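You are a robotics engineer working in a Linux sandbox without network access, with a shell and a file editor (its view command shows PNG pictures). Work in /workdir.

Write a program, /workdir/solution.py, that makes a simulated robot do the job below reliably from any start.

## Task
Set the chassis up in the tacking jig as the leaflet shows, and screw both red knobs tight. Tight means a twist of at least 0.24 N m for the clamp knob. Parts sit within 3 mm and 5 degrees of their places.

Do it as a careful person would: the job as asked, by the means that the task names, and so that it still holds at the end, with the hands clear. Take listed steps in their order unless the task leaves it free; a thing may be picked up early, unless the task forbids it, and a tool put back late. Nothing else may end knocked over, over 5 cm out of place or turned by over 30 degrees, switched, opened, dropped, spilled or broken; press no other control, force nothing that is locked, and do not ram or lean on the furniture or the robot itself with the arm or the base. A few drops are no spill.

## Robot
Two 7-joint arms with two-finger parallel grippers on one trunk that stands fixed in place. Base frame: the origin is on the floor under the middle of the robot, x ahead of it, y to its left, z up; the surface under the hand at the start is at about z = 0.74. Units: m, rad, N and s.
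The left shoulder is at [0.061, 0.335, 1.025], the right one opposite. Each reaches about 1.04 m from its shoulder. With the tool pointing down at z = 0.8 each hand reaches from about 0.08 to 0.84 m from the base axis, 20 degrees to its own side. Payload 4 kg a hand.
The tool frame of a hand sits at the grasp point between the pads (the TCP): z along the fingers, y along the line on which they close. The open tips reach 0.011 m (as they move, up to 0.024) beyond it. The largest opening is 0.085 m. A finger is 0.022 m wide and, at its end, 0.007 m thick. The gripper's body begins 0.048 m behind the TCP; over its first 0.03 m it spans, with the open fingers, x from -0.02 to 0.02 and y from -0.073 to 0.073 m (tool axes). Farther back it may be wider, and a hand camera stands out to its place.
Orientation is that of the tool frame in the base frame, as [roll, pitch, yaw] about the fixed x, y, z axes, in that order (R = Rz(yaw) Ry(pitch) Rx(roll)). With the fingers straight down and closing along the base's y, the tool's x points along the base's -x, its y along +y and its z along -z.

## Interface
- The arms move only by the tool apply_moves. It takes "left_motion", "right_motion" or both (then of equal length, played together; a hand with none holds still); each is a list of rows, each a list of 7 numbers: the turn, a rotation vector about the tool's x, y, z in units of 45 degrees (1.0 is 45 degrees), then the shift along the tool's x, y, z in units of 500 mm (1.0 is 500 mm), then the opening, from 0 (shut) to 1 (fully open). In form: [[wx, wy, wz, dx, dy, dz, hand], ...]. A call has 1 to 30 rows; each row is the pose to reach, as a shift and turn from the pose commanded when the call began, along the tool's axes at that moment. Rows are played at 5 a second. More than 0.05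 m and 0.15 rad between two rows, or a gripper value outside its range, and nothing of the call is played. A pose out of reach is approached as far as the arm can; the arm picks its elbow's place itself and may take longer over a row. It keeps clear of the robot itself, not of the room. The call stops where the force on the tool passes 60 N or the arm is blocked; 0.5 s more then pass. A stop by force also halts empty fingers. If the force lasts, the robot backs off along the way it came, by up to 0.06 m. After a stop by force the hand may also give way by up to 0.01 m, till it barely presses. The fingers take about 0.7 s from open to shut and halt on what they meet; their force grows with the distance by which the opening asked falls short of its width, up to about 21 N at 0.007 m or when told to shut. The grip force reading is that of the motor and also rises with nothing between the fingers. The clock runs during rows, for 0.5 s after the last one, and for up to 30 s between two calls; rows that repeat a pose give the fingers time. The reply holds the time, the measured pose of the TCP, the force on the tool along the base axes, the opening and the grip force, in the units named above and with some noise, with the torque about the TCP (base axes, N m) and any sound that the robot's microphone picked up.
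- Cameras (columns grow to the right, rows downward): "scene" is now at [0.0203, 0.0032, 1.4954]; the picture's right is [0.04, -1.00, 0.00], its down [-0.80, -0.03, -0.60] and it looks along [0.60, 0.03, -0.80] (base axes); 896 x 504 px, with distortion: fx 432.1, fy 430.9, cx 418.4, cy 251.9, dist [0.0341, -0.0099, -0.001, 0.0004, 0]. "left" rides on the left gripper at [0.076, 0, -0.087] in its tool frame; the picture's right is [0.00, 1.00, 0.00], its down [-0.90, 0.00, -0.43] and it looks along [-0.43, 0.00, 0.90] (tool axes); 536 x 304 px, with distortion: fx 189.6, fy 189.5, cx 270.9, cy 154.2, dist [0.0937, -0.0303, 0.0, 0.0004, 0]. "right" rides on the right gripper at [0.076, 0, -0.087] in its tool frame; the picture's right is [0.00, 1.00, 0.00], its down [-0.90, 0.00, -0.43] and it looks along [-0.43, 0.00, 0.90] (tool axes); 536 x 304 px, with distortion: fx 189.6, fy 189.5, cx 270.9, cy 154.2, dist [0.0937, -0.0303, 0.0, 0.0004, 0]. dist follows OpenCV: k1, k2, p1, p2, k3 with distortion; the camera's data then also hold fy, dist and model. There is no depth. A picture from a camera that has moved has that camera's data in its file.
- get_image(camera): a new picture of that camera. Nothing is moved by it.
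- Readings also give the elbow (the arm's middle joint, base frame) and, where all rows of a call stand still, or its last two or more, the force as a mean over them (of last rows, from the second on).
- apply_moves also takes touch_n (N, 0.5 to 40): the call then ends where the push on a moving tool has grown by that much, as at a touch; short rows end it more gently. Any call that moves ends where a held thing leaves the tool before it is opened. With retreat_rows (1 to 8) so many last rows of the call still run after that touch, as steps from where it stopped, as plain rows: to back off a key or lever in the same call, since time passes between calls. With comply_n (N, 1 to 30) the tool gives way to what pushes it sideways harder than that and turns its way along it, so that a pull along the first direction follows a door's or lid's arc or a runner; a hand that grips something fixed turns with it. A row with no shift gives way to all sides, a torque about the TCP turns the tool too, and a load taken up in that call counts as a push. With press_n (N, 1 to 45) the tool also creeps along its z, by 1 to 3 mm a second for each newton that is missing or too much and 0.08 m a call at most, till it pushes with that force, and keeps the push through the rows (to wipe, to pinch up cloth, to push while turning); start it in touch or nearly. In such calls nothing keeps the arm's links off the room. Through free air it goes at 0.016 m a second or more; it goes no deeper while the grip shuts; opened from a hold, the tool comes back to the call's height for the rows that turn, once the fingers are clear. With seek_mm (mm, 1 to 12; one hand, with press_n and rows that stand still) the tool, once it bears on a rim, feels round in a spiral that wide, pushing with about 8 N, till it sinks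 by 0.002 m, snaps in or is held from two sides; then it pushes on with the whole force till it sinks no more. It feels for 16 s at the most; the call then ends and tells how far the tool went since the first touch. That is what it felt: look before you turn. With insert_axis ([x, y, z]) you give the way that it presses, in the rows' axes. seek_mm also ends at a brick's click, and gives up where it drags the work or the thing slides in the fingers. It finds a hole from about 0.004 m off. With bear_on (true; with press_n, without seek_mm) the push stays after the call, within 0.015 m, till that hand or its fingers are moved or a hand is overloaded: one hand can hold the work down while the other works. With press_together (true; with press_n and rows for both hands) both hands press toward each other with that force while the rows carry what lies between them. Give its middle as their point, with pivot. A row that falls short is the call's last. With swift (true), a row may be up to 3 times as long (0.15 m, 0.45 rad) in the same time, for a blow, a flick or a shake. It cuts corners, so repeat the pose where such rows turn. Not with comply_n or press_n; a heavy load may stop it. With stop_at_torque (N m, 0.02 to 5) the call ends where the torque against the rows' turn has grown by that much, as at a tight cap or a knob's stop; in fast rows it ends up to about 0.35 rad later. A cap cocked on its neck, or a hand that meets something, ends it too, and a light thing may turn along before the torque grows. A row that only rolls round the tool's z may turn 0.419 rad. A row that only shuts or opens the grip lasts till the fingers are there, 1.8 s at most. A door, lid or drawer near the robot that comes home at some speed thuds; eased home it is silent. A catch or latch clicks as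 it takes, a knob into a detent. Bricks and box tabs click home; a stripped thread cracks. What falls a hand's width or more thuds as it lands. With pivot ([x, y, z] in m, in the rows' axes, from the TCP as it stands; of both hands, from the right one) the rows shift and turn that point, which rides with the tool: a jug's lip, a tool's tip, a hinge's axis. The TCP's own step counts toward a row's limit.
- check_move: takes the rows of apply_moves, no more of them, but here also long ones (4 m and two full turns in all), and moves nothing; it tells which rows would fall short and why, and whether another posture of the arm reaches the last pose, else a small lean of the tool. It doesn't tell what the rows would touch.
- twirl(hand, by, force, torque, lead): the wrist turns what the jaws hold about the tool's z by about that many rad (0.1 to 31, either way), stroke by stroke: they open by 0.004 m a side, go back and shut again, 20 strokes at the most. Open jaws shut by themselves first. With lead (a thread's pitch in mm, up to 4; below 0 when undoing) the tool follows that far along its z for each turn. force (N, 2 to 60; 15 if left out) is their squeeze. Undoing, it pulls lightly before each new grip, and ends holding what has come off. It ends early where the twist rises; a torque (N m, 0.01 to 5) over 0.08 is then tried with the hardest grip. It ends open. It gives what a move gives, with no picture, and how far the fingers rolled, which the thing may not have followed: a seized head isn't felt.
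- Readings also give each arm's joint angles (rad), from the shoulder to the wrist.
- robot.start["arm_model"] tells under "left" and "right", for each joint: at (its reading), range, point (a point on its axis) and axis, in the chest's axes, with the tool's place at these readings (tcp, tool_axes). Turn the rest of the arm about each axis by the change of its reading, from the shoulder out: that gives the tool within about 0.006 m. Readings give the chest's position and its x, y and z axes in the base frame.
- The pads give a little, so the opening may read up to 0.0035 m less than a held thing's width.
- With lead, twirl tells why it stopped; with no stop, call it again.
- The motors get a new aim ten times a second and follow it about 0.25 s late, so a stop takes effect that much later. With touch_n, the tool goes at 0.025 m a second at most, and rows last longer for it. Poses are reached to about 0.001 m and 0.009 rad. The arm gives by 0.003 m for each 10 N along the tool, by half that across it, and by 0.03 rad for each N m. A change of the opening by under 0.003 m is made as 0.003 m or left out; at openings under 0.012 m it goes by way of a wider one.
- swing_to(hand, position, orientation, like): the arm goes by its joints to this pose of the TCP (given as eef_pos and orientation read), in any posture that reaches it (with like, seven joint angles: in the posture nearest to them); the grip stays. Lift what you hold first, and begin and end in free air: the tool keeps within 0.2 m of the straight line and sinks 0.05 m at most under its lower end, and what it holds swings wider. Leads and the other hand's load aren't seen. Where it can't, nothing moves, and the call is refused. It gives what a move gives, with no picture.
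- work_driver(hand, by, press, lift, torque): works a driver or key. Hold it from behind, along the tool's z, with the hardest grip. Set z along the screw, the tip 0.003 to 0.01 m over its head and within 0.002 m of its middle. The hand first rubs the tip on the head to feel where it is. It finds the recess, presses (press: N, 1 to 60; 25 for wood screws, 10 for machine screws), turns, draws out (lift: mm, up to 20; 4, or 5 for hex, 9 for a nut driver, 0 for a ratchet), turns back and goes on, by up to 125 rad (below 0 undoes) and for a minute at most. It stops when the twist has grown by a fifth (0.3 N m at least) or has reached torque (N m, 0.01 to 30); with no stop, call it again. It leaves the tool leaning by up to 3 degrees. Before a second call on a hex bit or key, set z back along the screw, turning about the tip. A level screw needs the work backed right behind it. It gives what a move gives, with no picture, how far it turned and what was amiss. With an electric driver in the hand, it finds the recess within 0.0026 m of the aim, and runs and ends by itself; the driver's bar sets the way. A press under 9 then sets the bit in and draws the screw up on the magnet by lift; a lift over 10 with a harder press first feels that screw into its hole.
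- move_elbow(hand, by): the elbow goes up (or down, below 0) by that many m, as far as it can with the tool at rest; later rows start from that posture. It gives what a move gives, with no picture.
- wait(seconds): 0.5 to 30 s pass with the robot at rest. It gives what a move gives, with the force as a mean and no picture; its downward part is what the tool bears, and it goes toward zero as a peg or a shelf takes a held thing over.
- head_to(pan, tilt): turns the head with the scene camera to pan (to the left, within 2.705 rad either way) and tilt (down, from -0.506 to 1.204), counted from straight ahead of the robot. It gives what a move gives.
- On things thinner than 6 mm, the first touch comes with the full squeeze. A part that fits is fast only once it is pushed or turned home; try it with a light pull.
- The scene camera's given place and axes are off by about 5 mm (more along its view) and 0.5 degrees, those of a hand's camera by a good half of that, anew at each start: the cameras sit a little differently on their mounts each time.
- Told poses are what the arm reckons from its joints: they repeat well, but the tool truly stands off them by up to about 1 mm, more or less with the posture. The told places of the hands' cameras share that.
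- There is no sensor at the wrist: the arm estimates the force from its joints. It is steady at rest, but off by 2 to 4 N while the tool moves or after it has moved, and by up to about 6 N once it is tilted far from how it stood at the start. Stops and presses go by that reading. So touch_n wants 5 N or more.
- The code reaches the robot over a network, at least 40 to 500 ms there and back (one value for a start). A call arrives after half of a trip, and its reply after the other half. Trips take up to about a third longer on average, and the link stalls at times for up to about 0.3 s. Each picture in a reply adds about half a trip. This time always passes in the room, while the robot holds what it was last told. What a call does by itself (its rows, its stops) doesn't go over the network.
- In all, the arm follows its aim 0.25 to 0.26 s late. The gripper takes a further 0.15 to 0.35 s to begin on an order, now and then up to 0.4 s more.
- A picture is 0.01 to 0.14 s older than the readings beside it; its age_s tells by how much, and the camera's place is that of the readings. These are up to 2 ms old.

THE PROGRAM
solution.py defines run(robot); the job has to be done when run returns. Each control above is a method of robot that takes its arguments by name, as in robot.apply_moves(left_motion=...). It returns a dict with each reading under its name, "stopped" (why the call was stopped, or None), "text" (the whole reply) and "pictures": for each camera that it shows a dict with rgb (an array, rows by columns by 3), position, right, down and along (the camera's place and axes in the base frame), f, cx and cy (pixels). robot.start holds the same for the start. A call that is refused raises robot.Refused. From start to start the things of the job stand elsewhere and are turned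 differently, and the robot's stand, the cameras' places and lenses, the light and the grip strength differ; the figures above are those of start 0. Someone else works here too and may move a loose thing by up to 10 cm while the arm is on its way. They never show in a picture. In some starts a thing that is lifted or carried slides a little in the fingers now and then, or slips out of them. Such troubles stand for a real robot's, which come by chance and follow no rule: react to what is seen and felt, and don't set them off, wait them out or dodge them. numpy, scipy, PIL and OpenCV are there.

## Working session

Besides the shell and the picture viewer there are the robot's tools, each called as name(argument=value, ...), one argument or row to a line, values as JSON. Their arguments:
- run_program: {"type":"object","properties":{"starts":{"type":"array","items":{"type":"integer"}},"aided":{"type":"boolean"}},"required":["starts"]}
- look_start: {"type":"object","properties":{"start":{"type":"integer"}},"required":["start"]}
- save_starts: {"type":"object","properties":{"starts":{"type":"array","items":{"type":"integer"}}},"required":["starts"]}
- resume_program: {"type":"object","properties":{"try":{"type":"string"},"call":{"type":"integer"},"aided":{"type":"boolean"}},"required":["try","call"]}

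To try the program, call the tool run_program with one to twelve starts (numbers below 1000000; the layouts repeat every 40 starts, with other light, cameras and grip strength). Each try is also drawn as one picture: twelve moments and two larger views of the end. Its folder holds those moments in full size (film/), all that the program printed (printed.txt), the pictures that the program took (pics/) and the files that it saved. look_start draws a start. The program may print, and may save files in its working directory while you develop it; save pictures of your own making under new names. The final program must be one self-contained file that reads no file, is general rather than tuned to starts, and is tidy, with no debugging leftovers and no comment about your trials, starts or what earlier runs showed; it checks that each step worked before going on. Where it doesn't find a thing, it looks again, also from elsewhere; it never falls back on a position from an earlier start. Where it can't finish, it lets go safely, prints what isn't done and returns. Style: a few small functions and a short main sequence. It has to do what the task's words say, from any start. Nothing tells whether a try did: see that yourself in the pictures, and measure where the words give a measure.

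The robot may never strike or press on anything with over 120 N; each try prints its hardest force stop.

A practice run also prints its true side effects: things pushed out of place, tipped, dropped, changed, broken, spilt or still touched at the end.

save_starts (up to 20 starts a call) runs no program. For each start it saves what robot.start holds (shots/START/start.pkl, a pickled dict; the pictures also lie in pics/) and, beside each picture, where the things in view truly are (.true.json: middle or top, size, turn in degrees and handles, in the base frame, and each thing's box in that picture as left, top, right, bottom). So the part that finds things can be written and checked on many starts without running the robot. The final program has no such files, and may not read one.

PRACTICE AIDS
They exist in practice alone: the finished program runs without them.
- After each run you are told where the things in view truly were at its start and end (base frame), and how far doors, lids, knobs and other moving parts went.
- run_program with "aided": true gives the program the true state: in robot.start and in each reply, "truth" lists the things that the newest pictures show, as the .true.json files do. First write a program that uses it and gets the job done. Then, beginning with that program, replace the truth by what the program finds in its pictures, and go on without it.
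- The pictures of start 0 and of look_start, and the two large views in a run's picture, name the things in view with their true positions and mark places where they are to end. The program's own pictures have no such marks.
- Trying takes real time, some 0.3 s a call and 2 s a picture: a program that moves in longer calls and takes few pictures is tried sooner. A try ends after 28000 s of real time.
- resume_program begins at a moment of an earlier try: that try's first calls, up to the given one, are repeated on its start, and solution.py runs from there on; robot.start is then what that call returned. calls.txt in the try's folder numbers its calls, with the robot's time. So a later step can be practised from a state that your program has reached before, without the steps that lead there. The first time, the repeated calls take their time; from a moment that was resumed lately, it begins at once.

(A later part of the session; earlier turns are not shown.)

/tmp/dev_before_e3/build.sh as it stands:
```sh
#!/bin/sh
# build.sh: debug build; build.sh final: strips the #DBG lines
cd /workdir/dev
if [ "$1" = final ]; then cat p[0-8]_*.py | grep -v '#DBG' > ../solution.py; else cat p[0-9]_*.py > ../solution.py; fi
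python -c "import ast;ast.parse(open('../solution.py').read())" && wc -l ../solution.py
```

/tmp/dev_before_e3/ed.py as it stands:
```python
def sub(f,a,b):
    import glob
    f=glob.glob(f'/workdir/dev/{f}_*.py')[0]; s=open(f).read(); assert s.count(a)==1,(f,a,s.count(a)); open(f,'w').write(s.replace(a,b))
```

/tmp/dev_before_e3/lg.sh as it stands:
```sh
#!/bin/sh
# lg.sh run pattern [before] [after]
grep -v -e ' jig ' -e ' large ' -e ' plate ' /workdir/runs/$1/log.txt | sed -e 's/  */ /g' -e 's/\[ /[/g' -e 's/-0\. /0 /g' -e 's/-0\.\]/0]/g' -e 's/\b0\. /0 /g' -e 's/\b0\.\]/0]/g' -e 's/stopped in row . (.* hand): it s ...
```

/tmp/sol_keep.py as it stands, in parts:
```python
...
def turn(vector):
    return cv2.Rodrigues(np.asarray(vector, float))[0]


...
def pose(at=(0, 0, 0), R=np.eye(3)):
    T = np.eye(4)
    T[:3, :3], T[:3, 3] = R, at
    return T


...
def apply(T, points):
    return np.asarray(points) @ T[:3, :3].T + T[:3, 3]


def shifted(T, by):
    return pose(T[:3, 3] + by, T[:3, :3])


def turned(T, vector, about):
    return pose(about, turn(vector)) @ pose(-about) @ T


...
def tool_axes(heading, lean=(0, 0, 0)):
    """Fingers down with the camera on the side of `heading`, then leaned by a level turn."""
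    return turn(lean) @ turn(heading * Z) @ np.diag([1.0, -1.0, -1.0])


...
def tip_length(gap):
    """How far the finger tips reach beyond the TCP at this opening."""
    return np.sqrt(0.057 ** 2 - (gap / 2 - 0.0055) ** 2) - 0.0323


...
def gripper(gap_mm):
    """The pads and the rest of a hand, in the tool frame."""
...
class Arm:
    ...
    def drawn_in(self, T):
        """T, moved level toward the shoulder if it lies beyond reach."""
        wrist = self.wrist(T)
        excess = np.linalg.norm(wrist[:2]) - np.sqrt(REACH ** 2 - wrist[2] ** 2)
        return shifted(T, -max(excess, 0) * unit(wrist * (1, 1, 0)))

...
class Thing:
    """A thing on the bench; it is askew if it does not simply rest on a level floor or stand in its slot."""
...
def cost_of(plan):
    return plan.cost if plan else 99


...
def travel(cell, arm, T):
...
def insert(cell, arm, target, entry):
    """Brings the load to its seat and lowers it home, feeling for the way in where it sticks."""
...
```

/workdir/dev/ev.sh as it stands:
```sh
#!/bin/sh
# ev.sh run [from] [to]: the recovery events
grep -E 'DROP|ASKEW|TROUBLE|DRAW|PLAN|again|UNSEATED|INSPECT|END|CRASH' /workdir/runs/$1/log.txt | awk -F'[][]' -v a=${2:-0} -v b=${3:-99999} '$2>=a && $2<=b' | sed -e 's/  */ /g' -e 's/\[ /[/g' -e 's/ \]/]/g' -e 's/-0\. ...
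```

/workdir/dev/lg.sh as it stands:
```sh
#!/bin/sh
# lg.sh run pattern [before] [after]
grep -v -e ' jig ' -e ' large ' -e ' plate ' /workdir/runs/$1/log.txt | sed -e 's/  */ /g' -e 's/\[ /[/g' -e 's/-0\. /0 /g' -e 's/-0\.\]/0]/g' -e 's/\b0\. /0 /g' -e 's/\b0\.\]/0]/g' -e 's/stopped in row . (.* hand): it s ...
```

```bash
cd /workdir/dev; for r in 019_start10 019_start15 019_start18 019_start24 019_start25 019_start26 020_start10 020_start15 020_start18 020_start25 020_start26 020_start38; do W=190 ./lg.sh $r 'PLAN washer' 1 2 | sed "s/^/${r#0} /" | grep -v -- '--$'; done | cut -c1-200 | head -70
```

```text
19_start24 [175] again washer 0.57 [0.37 0.64 -0.27] tilt 0 2 TRUE [-0.6 -0.8 0 ] t0
19_start24 [175] PLAN washer right 0.44 lean [7.5 7.5] head 0 [0 0 -0.5] swing 0 from [0.72 -0.35 0.77] to [0.67 0.1 0.82] seat 1623.3
19_start24 [175] down [0.35 0.01 0.04] None
19_start24 [175] gap 0.0227 [-0.6 -0.7 -0.9]
19_start24 [195] again washer 0.68 [-0.03 0.47 -0.29] tilt 0 2 TRUE [-0.2 0.3 0.2] t0
19_start24 [195] PLAN washer right 1.47 lean [15. 15.] head 15 [-7.73 -2.07 11.5 ] swing 0 from [0.64 -0.12 0.76] to [0.67 0.1 0.82] seat 1738.1
19_start24 [195] down [-0.08 0.07 0.04] None
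19_start24 [195] gap 0.0 [-0.2 0.4 -1.1]
19_start24 [219] again washer 0.64 [-0.13 0.34 -0.08] tilt 0 2 TRUE [-0.2 -0.1 0.1] t0
19_start24 [219] PLAN washer right 1.47 lean [15. 15.] head 15 [-7.73 -2.07 11.5 ] swing 0 from [0.64 -0.12 0.76] to [0.67 0.1 0.82] seat 1857.2
19_start24 [219] down [0 -0.15 0.21] None
19_start24 [219] gap 0.0 [0.6 -1. 0.8]
19_start24 [249] again washer 0.68 [0.3 0.31 -0.29] tilt 5 2 TRUE [-0.3 -0.2 1.4] t0
19_start24 [249] PLAN washer right 1.39 lean [10.59 7.5 ] head 14 [-7.73 -2.07 10.5 ] swing 0 from [0.64 -0.12 0.76] to [0.67 0.1 0.82] seat 2014.1
19_start24 [249] down [0.24 0.04 0.07] None
19_start24 [249] gap 0.0 [-0.5 -0.1 0.3]
19_start24 [287] again washer 0.41 [0.53 -0.38 -0.68] tilt 21 2 TRUE [28.6 -265. 3.6] t0
19_start24 [287] PLAN washer left 1.32 lean [-10.25 7.5 ] head -33 [-3.46 2. 11.5 ] swing 0 from [0.61 0.14 0.76] to [0.67 0.1 0.82] seat 2216.9
19_start24 [287] down [-0.16 -0.1 -0.1 ] None
19_start24 [287] gap 0.0 [2. -0.5 1. ]
19_start24 [321] again washer 0.7 [0.12 0.02 0.17] tilt 1 2 TRUE [-0.3 0.2 0.8] t0
19_start24 [321] PLAN washer right 1.49 lean [16.04 15. ] head 15 [-3.86 -1.04 11.5 ] swing 0 from [0.64 -0.12 0.76] to [0.67 0.1 0.82] seat 2384.5
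19_start24 [321] down [0.1 -0.23 -0.21] None
19_start24 [321] gap 0.0 [-0.6 0.4 -0.6]
20_start10 [236] again washer 0.61 [-1.33 -0.86 -0.57] tilt 0 2 TRUE [0.6 50.1 -0.2] t0
20_start10 [236] PLAN washer right 0.01 lean [0 0] head 0 [0 0 -0.5] swing 0 from [0.75 -0.38 0.77] to [0.45 0.03 0.74] stop 1707.7
20_start10 [236] down [-0.21 -0.4 -0.33] None
20_start10 [236] gap 0.0227 [-2. -1. 0.7]
20_start38 [244] again washer 0.58 [-0.12 0.23 0.3 ] tilt 0 2 TRUE [0.6 -1. -0.2] t0
20_start38 [244] PLAN washer right 0.23 lean [7.5 7.5] head 0 [0 0 -0.5] swing 0 from [0.7 -0.27 0.77] to [0.62 0.15 0.82] seat 2190.8
20_start38 [244] down [-0.04 0.63 0.12] None
20_start38 [244] gap 0.0 [1.2 -2.2 3.3]
20_start38 [270] again washer 0.64 [0.97 -0.08 5.72] tilt 24 2 TRUE [0.8 -0.6 0.3] t31
20_start38 [270] PLAN washer right 0.91 lean [6.42 -15. ] head -61 [-2. 3.46 2.5 ] swing 0 from [0.7 -0.27 0.77] to [0.46 0 0.74] stop 2303.7
20_start38 [270] down [-0.61 -0.02 -5.08] None
20_start38 [270] gap 0.0223 [-1. -1.9 3.7]
20_start38 [272] again washer 0.75 [1. -1.18 0.11] tilt 0 2 TRUE [-1. 0.2 -0.1] t0
20_start38 [272] PLAN washer left 0.51 lean [0 0] head -45 [0 0 1.5] swing 0 from [0.46 0 0.74] to [0.62 0.15 0.82] seat 2344.6
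20_start38 [272] down [-0.2 -0.32 -2.78] None
20_start38 [272] gap 0.022 [-0.8 1.2 8.6]
20_start38 [434] again washer 0.6 [-0.12 -0.03 0.16] tilt 0 2 TRUE [-117.7 481.1 -6.1] t0
20_start38 [434] PLAN washer right 0.23 lean [7.5 7.5] head 0 [0 0 -0.5] swing 0 from [0.7 -0.33 0.77] to [0.62 0.15 0.82] seat 3049.6
20_start38 [434] down [-0.5 -0.34 -0.75] None
20_start38 [434] gap 0.0229 [2. 0.4 1.1]
20_start38 [496] again washer 0.71 [0.41 0.61 -0.51] tilt 0 2 TRUE [-70.8 423.6 20. ] t0
20_start38 [496] PLAN washer right 1.36 lean [7.5 7.5] head 0 [0 0 2.5] swing 0 from [0.65 -0.27 0.74] to [0.62 0.15 0.82] seat 3351.5
20_start38 [496] down [-0.2 -0.76 -4.22] None
20_start38 [496] gap 0.0229 [-0.3 -1.9 3.8]
20_start38 [704] again washer 0.34 [2.36 0.34 -0.95] tilt 74 2 TRUE [-13.6 36.5 -55.6] t0
20_start38 [704] PLAN washer right 0.5 lean [1.89 -15. ] head 86 [0 0 -3.5] swing 0 from [0.59 0.12 0.82] to [0.46 0 0.75] stop 4364.9
20_start38 [704] down [2.03 0.04 -5.04] None
20_start38 [704] gap 0.0 [1.4 1. 3.8]
20_start38 [848] again washer 0.32 [2.92 0.96 -0.54] tilt 98 2 TRUE [-8.2 36.8 -59.5] t0
20_start38 [848] PLAN washer right 0.1 lean [8.4 0 ] head 89 [1.04 -3.86 1.5 ] swing 0 from [0.59 0.12 0.82] to [0.46 0 0.75] stop 5032.6
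20_start38 [848] down [0.2 -0.18 -0.6 ] None
20_start38 [848] gap 0.0 [0.7 0.6 1. ]
```

```bash
cd /workdir/dev; cat > /tmp/e1.py <<'EOF'
import sys; sys.path.insert(0, '/workdir/dev')
from ed import sub
sub('p5', '''    """Holds of a flat plate by its long edges; those at its ends leave the middle free for the other hand."""
    poses = [pose((x, -0.019, MM + tip_length(0.038)), tool_axes(side)) for x in (0.041, -0.041, 0) for side in (0, np.pi)]
    return pose(R=turn(-90 * DEG * X)) @ poses, np.array([0, 0, 0, 0, 3, 3])
''', '''    """Holds of a flat plate by its long edges, with the corners of the pads, since their flat ends would ride over it."""
    poses = [pose((s * x, -0.019, MM), tool_axes(side, s * 35 * DEG * Y)) @ pose((-s * np.cos(side) * 0.011, 0, -tip_length(0.038)))
             for x in (0.007, 0.042) for s in (-1, 1) for side in (0, np.pi)]
    return pose(R=turn(-90 * DEG * X)) @ poses, np.repeat([0, 1.5], 4)
''')
sub('p8', '''    to_floor = 0.006 * (thin and (apply(plan.pick, Z * tip_length(plan.width)) - part.middle) @ out > -2 * MM)
    arm.opening = plan.opening
    depth = (part.cloud @ out).max() - (apply(plan.pick, gripper(round(arm.opening / MM))[0].cloud) @ out).min()
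    travel(cell, arm, arm.drawn_in(shifted(plan.pick, out * (depth + 0.008))))
''', '''    shut_tips, open_tips = ((apply(plan.pick, gripper(round(gap / MM))[0].cloud) @ out).min() for gap in (plan.width, plan.opening))
    to_floor = thin * max(shut_tips - (part.cloud @ out).min() + 1.5 * MM, 0)
    arm.opening = plan.opening
    travel(cell, arm, arm.drawn_in(shifted(plan.pick, out * ((part.cloud @ out).max() - open_tips + 0.008))))
''')
sub('p8', "if cost_of(plan) < 4 else put_aside", "if cost_of(plan) < 7 else put_aside")
sub('p8', "return [(44 * DEG, 0.008)]", "return [(44 * DEG, 0.002)]")
sub('p4', '''        guesses = [turned(T, 5 * DEG * axis, Thing(kind, T).middle) for axis in (0 * Z, X, -X, Y, -Y, Z, -Z)]
''', '''        guesses = [turned(T, 5 * DEG * axis, Thing(kind, T).middle) for axis in (0 * Z, X, -X, Y, -Y, Z, -Z)]
        guesses += [T @ pose(by * MM * axis) for axis in (X, Z) for by in (-10, -5, 5, 10)]
''')
EOF
python /tmp/e1.py; ./build.sh; cat t28.py; cat t24.py; cat t27.py
```

```text
1926 ../solution.py
from lk import *
import h
h.log=lambda *a:print('   ',*a)
def show(name):
    def f(cell,part,*a): print('   ->',name,part.kind,[(round(x.cost,2),x.arm.side) if isinstance(x,Plan) else x[:3,3] if isinstance(x,np.ndarray) and x.shape==(4,4) else x for x in a])
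    return f
h.transfer=show('transfer'); h.hand_over=show('hand_over'); h.press_on=lambda *a:print('   press',a[1],a[3])
def go(run,i,kind,T,askew=True,drop=0.08):
    cell,V=cell_at(run,i); del V; p=Thing(kind,T,askew)
    cell.things=[t for t in cell.things if t.placed or t.kind!=kind or np.linalg.norm((t.middle-p.middle)[:2])>drop]+[p]
    k,goal,entry=open_seats(cell)[0]; t0=time.time(); print(run,kind,k,p.on_side,p.on_head)
    try: advance(cell,k,goal,entry)
    except Trouble as e: print('   T',e)
    print('   ',round(time.time()-t0),'s',flush=True)
def at(kind,mid,yaw,roll=0,pitch=0):
    R=turn(yaw*DEG*Z)@turn(pitch*DEG*Y)@turn(roll*DEG*X); return pose(np.array(mid)-R@SHAPES[kind].middle,R)
go('019_start18',101,'bar',at('bar',(0.778,-0.203,0.757),55,88,10))
go('019_start10',101,'wall',at('wall',(0.678,0.19,0.759),8))
go('019_start10',101,'wall',at('wall',(0.678,0.19,0.759),8,180))
go('019_start10',101,'wall',at('wall',(0.67,0.176,0.741),0,90))
go('019_start10',101,'wall',at('wall',(0.67,0.02,0.809),3,90))
go('019_start15',49,'channel',at('channel',(0.494,0.136,0.772),109,-9,3))
go('019_start26',53,'channel',at('channel',(0.636,-0.029,0.818),83,0,-30))
go('019_start25',66,'channel',at('channel',(0.62,0.101,0.788),90))
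go('019_start24',176,'washer',at('washer',(0.636,-0.123,0.762),0),False)
from lk import *
import h
for s in (0,22,5,24):
    things=[Thing(k,T) for k,T in pickle.load(open(f'/tmp/things{s}.pkl','rb'))]
    cell=Cell(FakeRobot(s)); cell.jig=things[0].T; cell.things=[t for t in things if t.kind in('jig','rack','block','leaflet','bin')]
    print(s,cell.jig[:3,3])
    for kind,goal,entry in open_seats(cell):
        if kind in PLATES:
            out=[]
            for giver in cell.arms:
                for yaw in (20,):
                  for flip in (90,):
                    plate=Thing(kind,resting(kind,turn(yaw*DEG*Z)@turn(flip*DEG*X),(0.45,giver.sign*0.2)))
                    plan=plan_transfer([giver],plate,cell.things,meeting_pose(giver))
                    if not plan: out.append('noplan'); continue
                    held=Thing(kind,plan.place@inverse(plan.pick)@plan.start,True)
                    hand=apply(plan.place,np.vstack([shape.cloud for shape in gripper(round(plan.opening/MM))]))
                    on=plan_transfer([cell.other(giver)],held,cell.things,goal,entry,hand)
                    out.append(f'{giver.side[0]} {plan.cost:.1f}/{cost_of(on):.1f}'+(f' g{((inverse(on.start)@on.pick@pose(Z*tip_length(on.width)))[[0,2],3]*1000).round()}' if on else ''))
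            print("  ",kind,*out,sep=" | ",flush=True)
        t=Thing(kind,goal); t.placed=True; cell.things.append(t)
from lk import *
import h
cases={'spine':('018_start2',120,'spine',(0.75,0.34,0.758),(103,118)),
 'wall':('019_start10',101,'wall',(0.6843,0.1907,0.74),(101,104)),
 'div':('019_start24',109,'divider',(0.595,0.136,0.76),(109,112)),
 'ch15':('019_start15',49,'channel',(0.513,0.139,0.74),(49,66)),
 'ch25':('019_start25',66,'channel',(0.62,0.1,0.76),(66,81)),
 'ch26':('019_start26',53,'channel',(0.611,-0.015,0.76),(53,68)),
 'bar':('019_start18',43,'bar',(0.757,-0.169,0.74),(43,64)),
 'washer':('019_start24',176,'washer',(0.634,-0.122,0.76),(176,195)),
 'strap':('019_start24',144,'strap',(0.555,0.027,0.74),(144,161))}
ims=[]
for name in sys.argv[2:]:
    run,i,kind,p,(a,b)=cases[name]; p=np.array(p)
    cell,V=cell_at(run,i); things=[t for t in cell.things if t.placed or t.kind!=kind or np.linalg.norm((t.middle-p)[:2])>0.06]
    views=best_views(V[a-1:b],p,4); t0=time.time()
    seats_=[shifted(T,Z*z) for k,T,e in open_seats(cell) if k==kind and np.linalg.norm(T[:2,3]-p[:2])<0.1 for z in (0,0.008,0.016)]
    score,T=recognise_askew(kind,p,views,things,seats_); part=Thing(kind,T,True); STATE['truth']=sum([v.info['truth'] or [] for v in views],[])
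    F=STATE['found']; rank=[k for k,(s,U) in enumerate(F) if min(apart(kind,T,U@S) for S in symmetries(kind))<0.012][:3]
    print(name,round(score,2),part.middle,T[2,:3],round(yaw_of(T)/DEG),true(part),round(time.time()-t0),'s groups',len(F),'rank',rank,[round(F[k][0],2) for k in rank],'top',round(F[0][0],2),round(F[40][0],2),[round(np.linalg.norm(v.eye-p),2) for v in views],flush=True)
    ims+=[label(crop(v,apply(T,np.vstack([visible_edges(kind,T,v)[:,:3],SHAPES[kind].middle])),300,35),name) for v in views[:2]]
    del V,views
grid(ims,6,f'/workdir/v/{sys.argv[1]}.png')
```

```bash
cd /workdir/dev; W=175 ./ev.sh 020_start10 | sed -e 's/lean .*swing [0-9]* //' | awk 'NR>=1' | cut -c1-150 | sed -n 1,140p
```

```text
[40] again boss 0.8 [-0.54 1.58 0.6] tilt 14 2 TRUE [-0.7 -0.6 0.1] t12
[40] PLAN boss left 0.41 from [0.65 0.07 0.76] to [0.46 0.02 0.74] stop 229.7
[42] again boss 0.4 [1.88 -1.35 -0.4] tilt 0 2 TRUE [72.2 -31. -1.] t63
[42] TROUBLE the boss is no longer where it was 259.2 201.5
[68] again boss 0.51 [1.64 -1.06 4.25] tilt 96 2 TRUE [1.5 -1.7 -1.3] t63
[70] again boss 0.5 [-1.4 -0.2 -4.36] tilt 0 2 TRUE [2.9 -1.5 3.] t63
[72] again boss 0.48 [0.46 -0.56 0.08] tilt 90 2 TRUE [2.4 -0.9 3.] t63
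[74] again boss 0.64 [1.71 0.7 3.61] tilt 64 2 TRUE [0.7 -1.6 -0.6] t63
[74] PLAN boss right 0.37 from [0.72 -0.07 0.77] to [0.52 -0.01 0.75] stop 438.6
[76] again bar 0.91 [-1.2 -0.31 -0.76] tilt 0 2 TRUE [-1.8 0.3 0.2] t0
[76] PLAN bar left 1.28 from [0.48 -0.06 0.75] to [0.67 0.07 0.76] seat 476.2
[76] DROP bar mid0.62 [608.82 27.03 838.7]
[76] TROUBLE the bar slipped
[80] ASKEW bar 0.59 [517.36 56.41 776.25] [0.72 0.61 -0.32] True tr [608.99 27.5 760.07] TRUE [-15.4 7.6 -30.3] t0
[110] again bar 0.92 [-0.85 0.99 2.33] tilt 0 2 TRUE [-1.3 0.1 0] t0
[110] PLAN bar left 1.29 from [0.5 0.06 0.75] to [0.67 0.07 0.76] seat 702.6
[114] again bar 0.9 [1.6 -3.04 0.07] tilt 0 2 TRUE [-1.3 -0.1 -0.2] t0
[114] PLAN bar left 1.27 from [0.54 -0.17 0.75] to [0.67 -0.07 0.76] seat 767.5
[114] DROP bar mid0.05 [524.39 -142. 837.89]
[114] TROUBLE the bar slipped
[118] ASKEW bar 0.89 [526.98 -151.22 748.09] [-0.01 0.04 1.] False tr [524.56 -141.86 740.] TRUE [-1. -0.8 -2.1] t0
[120] again bar 0.91 [0.38 -1.03 -1.54] tilt 0 2 TRUE [-1.4 0.2 -0.5] t0
[120] PLAN bar left 1.27 from [0.53 -0.15 0.75] to [0.67 -0.07 0.76] seat 843.6
[122] seek [-0.26 0.45 -0.2] [-0.5 1.1 0.2] stopped in row 3 (left hand): it sank and bears again, or is held from two sides; the commanded pose is no
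[124] again pin 0.57 [0.74 0.56 0.26] tilt 90 2 TRUE [-2.4 0.7 0] t90
[124] PLAN pin left 2.8 from [0.34 0.1 0.75] to [0.46 -0.05 0.74] stop 911.7
[126] again pin 0.7 [0.33 0 -0.13] tilt 0 2 TRUE [-1.3 1. 0.1] t0
[126] PLAN pin left 0.19 from [0.46 -0.05 0.76] to [0.65 0.05 0.75] seat 940.7
[126] DROP pin mid0.21 [512.87 -23.91 837.57]
[126] TROUBLE the pin slipped
[130] ASKEW pin 0.5 [476.87 -0.83 744.78] [-0.06 0.92 -0.39] True tr [513.86 -24.12 740.] TRUE [0.1 -1.2 2.2] t101
[160] again boss 0.81 [-0.12 0.15 -0.19] tilt 0 2 TRUE [-1.4 0.6 0.1] t0
[160] PLAN boss left 0.06 from [0.46 0.02 0.75] to [0.42 -0.04 0.74] stop 1171.2
[162] again pin 0.6 [-0.61 0.22 0.14] tilt 102 2 TRUE [0.1 -2.9 -0.8] t101
[162] PLAN pin right 6.6 from [0.48 0 0.75] to [0.4 0.03 0.74] stop 1210.3
[164] again pin 0.22 [13.53 4.08 -14.] tilt 90 2 TRUE [6.5 19.9 0] t90
[164] TROUBLE the pin is no longer where it was 1261.8 1252.2
[196] again pin 0.6 [-1.86 0.27 0.29] tilt 90 2 TRUE [1. 0.4 -0.4] t90
[196] PLAN pin right 2.91 from [0.42 0.05 0.75] to [0.46 0 0.74] stop 1422.0
[198] again pin 0.67 [2.71 -1.9 -0.1] tilt 0 2 TRUE [-1.7 -0.1 0.1] t0
[198] PLAN pin left 0.19 from [0.46 0 0.76] to [0.65 0.05 0.75] seat 1461.4
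[200] seek [-0.03 0.49 -0.51] [1.2 -1.3 1.1] stopped in row 3 (left hand): it sank and bears again, or is held from two sides; the commanded pose is n
[204] again pin 0.62 [-0.88 0.62 -0.04] tilt 0 2 TRUE [0.4 -1.9 -0.1] t0
[204] PLAN pin right 0.22 from [0.56 -0.44 0.76] to [0.69 -0.05 0.75] seat 1504.2
[204] DROP pin mid0.85 [674.73 -81.3 861.56]
[204] TROUBLE the pin slipped
[208] ASKEW pin 0.49 [725.56 -93.58 767.43] [0.02 0.97 -0.24] True tr [674.34 -81.49 760.07] TRUE [0.4 -3.4 -0.4] t101
[236] again washer 0.61 [-1.33 -0.86 -0.57] tilt 0 2 TRUE [0.6 50.1 -0.2] t0
[236] PLAN washer right 0.01 from [0.75 -0.38 0.77] to [0.45 0.03 0.74] stop 1707.7
[238] again pin 0.17 [3.18 3.79 -14.03] tilt 90 2 TRUE [-27.4 278.4 1.] t101
[238] TROUBLE the pin is no longer where it was 1700.7 1733.6
[268] again pin 0.55 [-1.37 -0.25 -1.77] tilt 90 2 TRUE [1.1 -2.3 -1.1] t101
[268] PLAN pin right 1.49 from [0.72 -0.09 0.77] to [0.47 -0.08 0.75] stop 1896.5
[270] again pin 0.56 [6.36 -3.86 -0.11] tilt 90 2 TRUE [-1.4 -0.1 -0.9] t101
[270] PLAN pin left 3.05 from [0.49 -0.07 0.75] to [0.38 0.02 0.74] stop 1939.5
[270] TROUBLE no free way for the arm 1958.0 1928.4
[300] again pin 0.58 [-2.89 1.56 0.2] tilt 102 2 TRUE [1. -0.8 -0.7] t101
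[300] PLAN pin right 0.06 from [0.38 0.02 0.75] to [0.47 -0.08 0.75] stop 2124.5
[302] again pin 0.6 [2.59 -0.97 -0.02] tilt 90 2 TRUE [-1.6 0 0] t90
[302] PLAN pin left 3.04 from [0.49 -0.07 0.75] to [0.38 0.02 0.74] stop 2163.2
[304] again pin 0.69 [-1.34 1.32 0.14] tilt 0 2 TRUE [0.3 -1.3 -0.1] t0
[304] PLAN pin right 0.22 from [0.38 0.03 0.76] to [0.69 -0.05 0.75] seat 2211.5
[306] seek [0.23 -1.12 -1.41] [-1.6 -0.9 -0.4] stopped in row 3 (right hand): it sank and bears again, or is held from two sides; the commanded pose i
[310] again channel 0.93 [-2.53 -0.55 0.74] tilt 0 2 TRUE [1.1 0.7 -0.7] t0
[310] PLAN channel right 0.11 from [0.51 0.22 0.76] to [0.67 0 0.77] seat 2251.6
[310] DROP channel mid0.10 [517.86 186.66 850.19]
[310] TROUBLE the channel slipped
[314] ASKEW channel 0.81 [516.4 186.42 760.2] [0 -0.01 1.] True tr [517.99 185.52 740.] TRUE [-1.4 0.6 -0.2] t0
[316] again channel 0.83 [-2.3 -0.43 1.01] tilt 0 2 TRUE [0.9 1. -1.2] t0
[316] PLAN channel right 0.07 from [0.51 0.19 0.76] to [0.38 -0.19 0.74] stop 2315.7
[318] again channel 0.91 [0.86 -0.17 1.37] tilt 0 2 TRUE [-0.9 -0.8 -1.4] t0
[318] PLAN channel right 0.1 from [0.38 -0.19 0.76] to [0.67 0 0.77] seat 2340.8
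[324] again boss 0.69 [2.43 -1.1 0.26] tilt 90 2 TRUE [-1.7 -0.3 -0.3] t90
[324] PLAN boss left 3.42 from [0.52 -0.01 0.75] to [0.49 -0.07 0.74] stop 2389.2
[326] again boss 0.85 [-0.25 0.83 -0.05] tilt 0 2 
[326] PLAN boss left 0.08 from [0.48 -0.07 0.75] to [0.65 0.05 0.77] seat 2415.3
[326] DROP boss mid0.22 [520.49 -42.3 833.65]
[326] TROUBLE the boss slipped
[330] ASKEW boss 0.52 [519.44 -37.38 746.63] [0.09 -0.05 0.99] False tr [520.88 -41.96 740.] TRUE [0.6 -2.6 1.4] t90
[332] again boss 0.63 [2.58 -2.31 1.46] tilt 90 2 TRUE [-2. -0.3 -0.1] t90
[334] again boss 0.71 [-2.64 4.35 0.41] tilt 90 2 TRUE [0.6 -4.7 -0.5] t90
[334] PLAN boss right 3.4 from [0.52 -0.04 0.75] to [0.53 0.03 0.74] stop 2495.1
[336] again boss 0.78 [1.93 -0.66 -0.1] tilt 0 2 TRUE [-0.9 -0.3 0.1] t0
[336] PLAN boss left 0.08 from [0.53 0.03 0.75] to [0.65 0.05 0.77] seat 2534.7
[342] again boss 0.84 [-0.37 -0.41 0.03] tilt 0 2 TRUE [0.4 -0.4 -0.3] t0
[342] PLAN boss right 0.09 from [0.42 -0.04 0.75] to [0.69 -0.05 0.77] seat 2574.1
[342] DROP boss mid0.63 [616.13 -45.3 833.91]
[342] TROUBLE the boss slipped
[346] ASKEW boss 0.37 [603.86 -68.61 757.96] [-0.09 0.99 -0.1] True tr [615.85 -45.41 760.07] TRUE [42.1 116.6 20.] t0
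[366] again boss 0.83 [-1.09 0.39 -0.07] tilt 0 2 TRUE [-0.2 -1. -0.4] t0
[366] PLAN boss right 0.08 from [0.5 -0.15 0.75] to [0.69 -0.05 0.77] seat 2715.4
[372] again wall 1.0 [0.02 0.35 -0.18] tilt 0 2 TRUE [-0.7 -0.4 0.2] t0
[372] PLAN wall left 3.02 from [0.7 0.35 0.77] to [0.67 0.07 0.77] seat 2754.4
[372] DROP wall mid0.12 [699.36 307.48 873.89]
[372] TROUBLE the wall slipped
[376] ASKEW wall 0.88 [705.04 336.59 758.96] [-0.01 1. 0] True tr [699.49 308.25 780.] TRUE [-1. -0.6 0] t90
[376] DRAW wall [705.04 336.59 758.96] [-40. 0 0] 32.9233
[376] TROUBLE the wall had too little room around it 2827.6 2747.1
[380] ASKEW wall 0.88 [704.88 336.59 759.28] [0 1. 0.01] True tr [665.04 336.59 758.] TRUE [-0.9 -0.6 -0.3] t90
[380] DRAW wall [704.88 336.59 759.28] [-40. 0 0] 32.9388
[380] TROUBLE the wall had too little room around it 2882.9 2747.1
[384] ASKEW wall 0.89 [704.71 336.45 759.67] [0 1. 0] True tr [664.88 336.59 758.] TRUE [-0.7 -0.5 -0.7] t90
[406] ASKEW wall 0.71 [704.71 336.35 759.56] [0 1. 0] True tr [664.88 336.59 760.73] TRUE [-0.7 -0.3 -0.6] t90
[410] ASKEW wall 0.89 [704.72 336.25 759.8] [0 1. -0.01] True tr [699.49 308.25 740.] TRUE [-0.7 -0.3 -0.8] t90
[414] ASKEW wall 0.77 [697.56 381.73 766.38] [0 0.14 0.99] True tr [696.41 384.34 740.] TRUE [-1.6 2.3 0.6] t0
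[430] DRAW wall [704.71 336.45 759.67] [-34.64 -20. 0] 42.4501
[430] TROUBLE the wall had too little room around it 3204.3 3190.0
[434] ASKEW wall 0.89 [704.17 336.29 759.57] [0 1. -0.01] True tr [670.07 316.45 758.] TRUE [-1.2 -0.3 -0.6] t90
[436] again wall 0.86 [-0.11 -0.03 -0.33] tilt 89 2 TRUE [-1.1 -0.3 -0.2] t90
[436] PLAN wall left 1.44 from [0.7 0.34 0.76] to [0.45 0 0.89] stop 3252.3
[436] TROUBLE the fingers did not get hold of the wall 3268.2 3190.0
[440] ASKEW wall 0.89 [703.76 340.99 759.37] [0 1. -0.01] True tr [704.06 336.25 758.] TRUE [-0.8 0 -0.4] t90
[462] ASKEW wall 0.88 [703.77 341.01 759.26] [0 1. 0] True tr [704.06 336.25 758.] TRUE [-0.8 0 -0.3] t90
[466] ASKEW wall 0.88 [703.72 341.08 759.61] [0 1. -0.01] True tr [670.07 316.45 758.] TRUE [-0.7 -0.1 -0.6] t90
[470] ASKEW wall 0.9 [703.91 340.98 759.38] [0 1. -0.01] True tr [671. 406.32 758.] TRUE [-0.9 0 -0.4] t90
[488] again wall 0.38 [-6.36 0.24 -21.53] tilt 14 2 TRUE [3.8 8. 22.2] t5
[488] TROUBLE the wall is no longer where it was 3589.0 3582.0
[492] ASKEW wall 0.91 [703.83 341.06 759.52] [0.01 1. 0.02] True tr [697.56 381.73 758.] TRUE [-0.8 -0.1 -0.5] t90
[514] ASKEW wall 0.85 [703.92 340.93 759.01] [0 1. -0.01] True tr [710.19 405.98 758.] TRUE [-0.9 0.1 0] t90
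[518] ASKEW wall 0.9 [703.95 341.2 759.62] [0.01 1. 0] True tr [676.19 386.19 780.] TRUE [-0.9 -0.2 -0.6] t90
[522] ASKEW wall 0.85 [703.62 340.93 759.68] [0 1. -0.03] True tr [707.46 281.03 758.] TRUE [-0.6 0.1 -0.7] t90
[540] again wall 0.89 [-0.4 0.11 0.08] tilt 0 2 TRUE [0.1 -0.8 -0.1] t5
[540] PLAN wall left 3.05 from [0.69 0.39 0.77] to [0.67 0.07 0.77] seat 3914.2
[542] TROUBLE no wall was found 3953.3 3906.9
[564] ASKEW wall 0.85 [703.39 341.42 759.82] [-0.01 1. -0.02] True tr [746.65 280.7 758.] TRUE [-0.4 0.6 -0.8] t90
[568] ASKEW wall 0.61 [647.02 321.48 777.43] [0 0.04 -1.] True tr [712.65 260.9 758.] TRUE [56. 20.5 -18.4] t90
[570] again wall 0.37 [0.35 3.28 0.45] tilt 178 2 TRUE [55.6 17.2 -18.9] t90
[570] TROUBLE the wall is no longer where it was 4142.1 4048.4
[574] ASKEW wall 0.87 [703.59 342. 759.19] [-0.01 1. -0.01] True tr [647.02 321.48 758.] TRUE [-0.6 0 -0.2] t90
[596] ASKEW wall 0.87 [703.54 341.83 759.56] [0 1. -0.01] True tr [647.02 321.48 758.] TRUE [-0.5 0.2 -0.6] t90
[600] ASKEW wall 0.53 [651.65 338.67 759.44] [-0.01 1. 0] True tr [635.14 348.46 740.] TRUE [51.3 3.3 -0.4] t90
[604] ASKEW wall 0.51 [645.03 312.6 742.43] [0.01 -0.01 1.] True tr [601.14 328.66 740.] TRUE [58. 29.4 16.6] t90
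[620] TROUBLE no wall was found 4422.6 4445.6
[642] ASKEW wall 0.73 [640.9 352.01 781.16] [0 -0.05 -1.] True tr [653.15 391.21 758.] TRUE [62.1 -10. -22.2] t90
[644] again wall 0.42 [0.86 0.16 -2.38] tilt 178 2 TRUE [61.2 -10.2 -19.8] t90
[644] TROUBLE the wall is no longer where it was 4594.7 4543.9
[648] ASKEW wall 0.89 [703.7 341.97 759.24] [-0.01 1. 0] True tr [640.9 352.01 758.] TRUE [-0.7 0 -0.2] t90
[670] ASKEW wall 0.89 [703.5 341.9 759.71] [0 1. 0.01] True tr [640.9 352.01 758.] TRUE [-0.5 0.1 -0.7] t90
[674] ASKEW wall 0.83 [703.29 341.57 760.01] [0 1. -0.03] True tr [689.61 265.92 758.] TRUE [-0.3 0.4 -1.] t90
[678] ASKEW wall 0.9 [703.79 341.54 759.4] [0 1. -0.01] True tr [763.13 373.81 758.] TRUE [-0.8 0.5 -0.4] t90
```

```bash
cd /workdir/dev; W=200 ./lg.sh 020_start10 'DRAW wall' 0 3 | head -20; grep -n -E ' 28(0[0-9]|1[0-9]|2[0-9])\.[0-9] s' ../runs/020_start10/calls.txt; cat lk.py; python lk.py 020_start10 raw 373 374 375 376 377 378 379 380
```

```text
[376] DRAW wall [705.04 336.59 758.96] [-40. 0 0] 32.9233
[376] redrive left [-3.8 0.5 -5.75] [-0.24 0.99 -0.48 1.19 0.46 1.06 -0.28]
[376] TROUBLE the wall had too little room around it 2827.6 2747.1
[380] ASKEW wall 0.88 [704.88 336.59 759.28] [0 1. 0.01] True trace [665.04 336.59 758. ] TRUE [-0.9 -0.6 -0.3] t90
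[380] DRAW wall [704.88 336.59 759.28] [-40. 0 0] 32.9388
[380] redrive left [-2.9 0.7 -6.25] [-0.23 0.99 -0.45 1.19 0.43 1.06 -0.26]
[380] TROUBLE the wall had too little room around it 2882.9 2747.1
[384] ASKEW wall 0.89 [704.71 336.45 759.67] [0 1. 0] True trace [664.88 336.59 758. ] TRUE [-0.7 -0.5 -0.7] t90
--
[430] DRAW wall [704.71 336.45 759.67] [-34.64 -20. 0 ] 42.4501
[430] redrive left [-3.5 -2.1 -5.34] [-0.16 0.98 -0.38 1.16 0.36 1.06 -0.25]
[430] TROUBLE the wall had too little room around it 3204.3 3190.0
[434] ASKEW wall 0.89 [704.17 336.29 759.57] [0 1. -0.01] True trace [670.07 316.45 758. ] TRUE [-1.2 -0.3 -0.6] t90
1149:1149 2819.1 s apply_moves
1150:1150 2821.9 s apply_moves
1151:1151 2825.2 s apply_moves
1152:1152 2826.8 s apply_moves
1153:1153 2827.6 s apply_moves
from h import *
def looks(run):
    L,K,jig=pickle.load(open(glob.glob(f'/workdir/runs/{run}/looks.pkl')[0],'rb'))
    V=[]
    for l in L:
        t=l['told']; v=View(dict(right=t[:3,0],down=t[:3,1],along=t[:3,2],position=t[:3,3],f=l['focal'][0],fy=l['focal'][1],cx=l['centre'][0],cy=l['centre'][1],dist=l['dist'],rgb=l['rgb']),l['mount'],l['tool'],l['gap']); v.info=l; V.append(v)
    return V,K,jig
def things_of(v):
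    o=[]
    for k,T,p in v.info['things']:
        t=Thing(k,T); t.placed=p; o.append(t)
    return o
def crop(v,P,size=420,margin=14,dots=True):
    u=v.project(P); c=(u.min(0)+u.max(0))/2; h=max((u.max(0)-u.min(0)).max()/2+margin,20); s=size/(2*h)
    M=np.array([[s,0,size/2-s*c[0]],[0,s,size/2-s*c[1]]]); im=cv2.warpAffine(v.rgb.astype(np.uint8),M,(size,size),flags=cv2.INTER_CUBIC)
    if dots:
        for p in u@M[:,:2].T+M[:,2]: cv2.circle(im,(int(p[0]*16),int(p[1]*16)),14,(255,0,255),-1,cv2.LINE_AA,4)
    return im
def grid(ims,n,path):
    h=max(i.shape[0] for i in ims); w=max(i.shape[1] for i in ims); rows=(len(ims)+n-1)//n
    o=np.zeros((rows*h,n*w,3),np.uint8)
    for k,i in enumerate(ims): o[k//n*h:k//n*h+i.shape[0],k%n*w:k%n*w+i.shape[1]]=i
    cv2.imwrite(path,o[...,::-1])
def label(im,t):
    im=np.ascontiguousarray(im); cv2.putText(im,t,(4,16),0,0.5,(0,0,0),3); cv2.putText(im,t,(4,16),0,0.5,(255,255,0),1); return im
def cell_at(run,i):
    V,K,jig=looks(run); s=int(run.split('start')[1])
    cell=Cell(FakeRobot(0,s%40) if False else FakeRobot(s%40)); cell.jig=jig; cell.things=things_of(V[i-1]); return cell,V
if __name__=='__main__':
    # lk.py run kept|raw idx...   (indices as in the log, 1-based)
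    V,K,jig=looks(sys.argv[1]); ids=[int(a) for a in sys.argv[3:]]; ims=[]
    if sys.argv[2]=='raw':
        ims=[label(cv2.resize(V[i-1].rgb.astype(np.uint8),None,fx=1.4,fy=1.4,interpolation=cv2.INTER_CUBIC),str(i)) for i in ids]; grid(ims,2,'/workdir/v/a.png')
    else:
        for i,kind,T,tag in K:
            if i+1 in ids: ims.append(label(crop(V[i],apply(T,visible_edges(kind,T,V[i])[:,:3]),380),f'{i+1} {kind} {tag}'))
        grid(ims,4,'/workdir/v/a.png')
```

View /workdir/v/a.png

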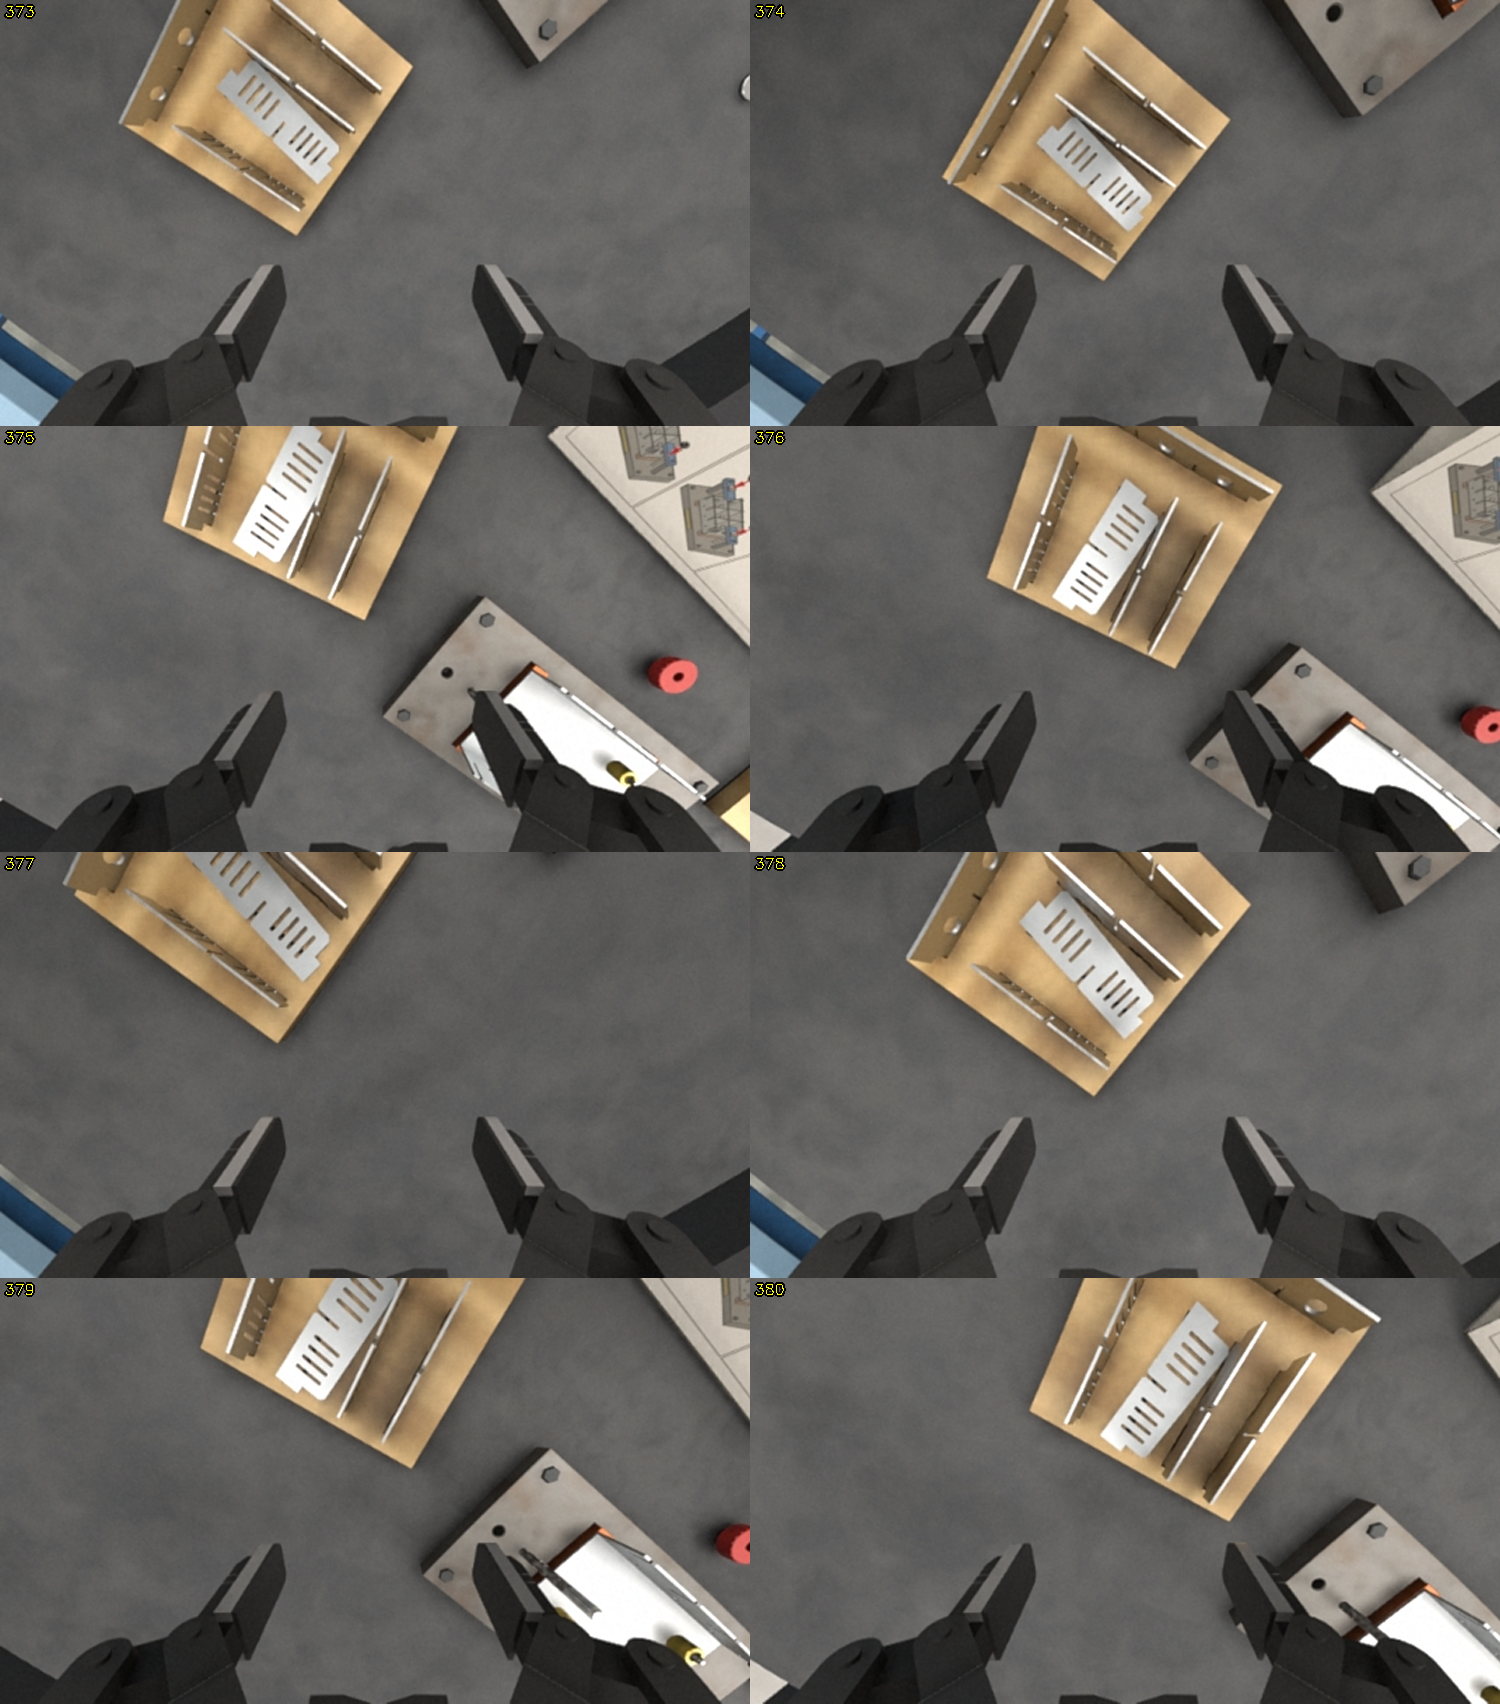

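```bash
cd /workdir/dev; W=175 ./ev.sh 020_start25 | sed -e 's/lean .*swing [0-9]* //' | grep -v seek | awk -F'[][]' '$2>=60' | cut -c1-150 | sed -n 1,75p; W=250 ./lg.sh 020_start25 'refused' 4 1 | head -30
```

```text
[64] again channel 0.89 [-0.53 -0.04 0.04] tilt 0 2 TRUE [0.6 -0.2 0] t0
[64] PLAN channel left 0.17 from [0.39 0.4 0.76] to [0.62 0.1 0.77] seat 538.6
[70] again boss 0.83 [0.7 0.21 -0.28] tilt 0 2 TRUE [1.3 -0.2 0.3] t0
[70] PLAN boss left 0.07 from [0.49 -0.05 0.75] to [0.6 0.15 0.77] seat 577.3
[76] again boss 0.79 [-0.17 -0.13 -0.15] tilt 0 2 TRUE [1.2 -0.9 0.1] t0
[76] PLAN boss left 0.08 from [0.37 -0.04 0.75] to [0.64 0.05 0.77] seat 608.6
[82] again wall 0.99 [0.84 -0.07 -0.04] tilt 0 2 TRUE [0.7 -0.1 0] t0
[82] PLAN wall left 3.16 from [0.67 0.4 0.77] to [0.62 0.17 0.77] seat 640.7
[82] DROP wall mid0.48 [645.26 287.91 874.18]
[82] TROUBLE the wall slipped
[86] ASKEW wall 0.81 [641.99 288.35 758.32] [0 -0.03 1.] True tr [645.29 288.07 740.] TRUE [1. -0.4 0.7] t0
[88] again wall 0.58 [-2.54 0.98 -2.88] tilt 6 2 TRUE [3.5 -1.3 3.6] t0
[88] PLAN wall left 3.22 from [0.64 0.29 0.76] to [0.62 0.17 0.77] seat 706.7
[90] UNSEATED wall
[92] again wall 0.59 [-1.92 0.47 -0.74] tilt 10 2 TRUE [-3.5 -0.4 0.6] t9
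[92] PLAN wall left 3.5 from [0.62 0.17 0.8] to [0.62 0.17 0.77] seat 780.7
[94] UNSEATED wall
[96] again wall 0.48 [2.63 0.2 0] tilt 13 2 TRUE [-7.7 -0.1 1.] t13
[96] PLAN wall right 3.1 from [0.62 0.17 0.8] to [0.62 0.17 0.77] seat 878.3
[100] INSPECT 0.79 [10.94 -0.62 0.57][0 -14.1 0] TRUE [0.3 -0.8 0] t41
[100] TROUBLE the robot refused a move: row 1 steps farther than a row can; nothing moved 945.4 962.2
[124] again wall 0.22 [1.6 -1.31 -0.54] tilt 41 2 TRUE [162.8 129.5 -132.6] t90
[124] TROUBLE the wall is no longer where it was 1007.2 1095.4
[128] ASKEW wall 0.56 [495.92 -3.49 767.62] [-0.01 0.31 -0.95] True tr [450.6 -12.23 740.] TRUE [119.1 119.5 3.4] t90
[150] ASKEW wall 0.57 [494.38 -4.79 766.3] [0 0.36 -0.93] True tr [450.6 -12.23 740.] TRUE [120.6 120.8 4.7] t90
[168] again wall 0.42 [1.28 -0.08 0.01] tilt 0 2 TRUE [1.3 36.7 0] t0
[168] TROUBLE the wall is no longer where it was 1344.6 1337.7
[190] ASKEW wall 0.57 [464.45 30.42 766.78] [0 0.35 -0.94] True tr [456.72 57.5 740.] TRUE [150.5 85.6 4.2] t90
[194] ASKEW wall 0.72 [610.41 385.42 782.52] [0 0.14 -0.99] True tr [670.43 405.41 758.] TRUE [62.6 56.6 -15.5] t0
[196] again wall 0.48 [-1.25 -0.08 -4.22] tilt 171 2 TRUE [63.8 56.7 -11.3] t0
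[196] PLAN wall left 0.92 from [0.61 0.39 0.78] to [0.34 -0.14 0.77] stop 1527.5
[196] TROUBLE the fingers did not get hold of the wall 1542.2 1435.0
[200] ASKEW wall 0.72 [605.83 391.32 782.52] [0 0.03 -1.] True tr [609.16 385.33 758.] TRUE [67.2 50.7 -15.5] t0
[202] again wall 0.63 [0.16 0.03 -3.69] tilt 178 2 TRUE [67. 50.6 -11.8] t0
[202] PLAN wall left 0.75 from [0.61 0.39 0.78] to [0.34 -0.14 0.77] stop 1590.5
[202] TROUBLE the fingers did not get hold of the wall 1599.7 1435.0
[206] ASKEW wall 0.55 [667.95 365.09 804.96] [0 0.07 -1.] True tr [605.98 391.35 758.] TRUE [5. 76.9 -38.] t0
[228] ASKEW wall 0.55 [659.41 366.86 802.88] [-0.02 0 -1.] True tr [605.98 391.35 758.] TRUE [13.6 75.1 -35.9] t0
[232] ASKEW wall 0.63 [439.07 -103.64 769.67] [0 -0.04 -1.] True tr [493.18 -67.79 740.] TRUE [175.9 219.6 1.3] t90
[234] again wall 0.41 [0.5 0.96 0.94] tilt 177 2 TRUE [175.4 218.7 0.4] t90
[234] TROUBLE the wall is no longer where it was 1839.4 1829.4
[238] ASKEW wall 0.6 [454.85 -127.52 768.62] [0 0.33 -0.94] True tr [439.07 -103.64 740.] TRUE [160.2 243.5 2.4] t90
[240] again wall 0.33 [1.09 1.1 -0.08] tilt 159 2 TRUE [159.1 242.4 2.5] t90
[240] TROUBLE the wall is no longer where it was 1901.0 1891.3
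[240] END 2434 cpu 708
[100] INSPECT 0.79 [10.94 -0.62 0.57][0 -14.1 0 ] TRUE [0.3 -0.8 0 ] t41
[100] redrive right [-29.51 -36.81 46.04] [1.33 0.8 0.68 1.5 -3.06 -0.42 -3.07]
[100] drive right [575.27 135.61 925.63] [603.78 172.12 879.49] [1.32 0.79 0.66 1.49 -3.06 -0.42 -3.06] None right hand out of reach, approached as far as the arm can: row 1 (row 1: joint 5, 7 at its end (1 is at the shoulder); short by 0.007 m and 0
[100] redrive right [252.03 -21.05 106.54] [1.32 0.79 0.67 1.5 -3.06 -0.42 -3.06]
[100] TROUBLE the robot refused a move: row 1 steps farther than a row can; nothing moved 945.4 962.2
[100] swing right [-0.76 0.48 -0.16 1.54 -3.06 -1.12 -2.56]
```

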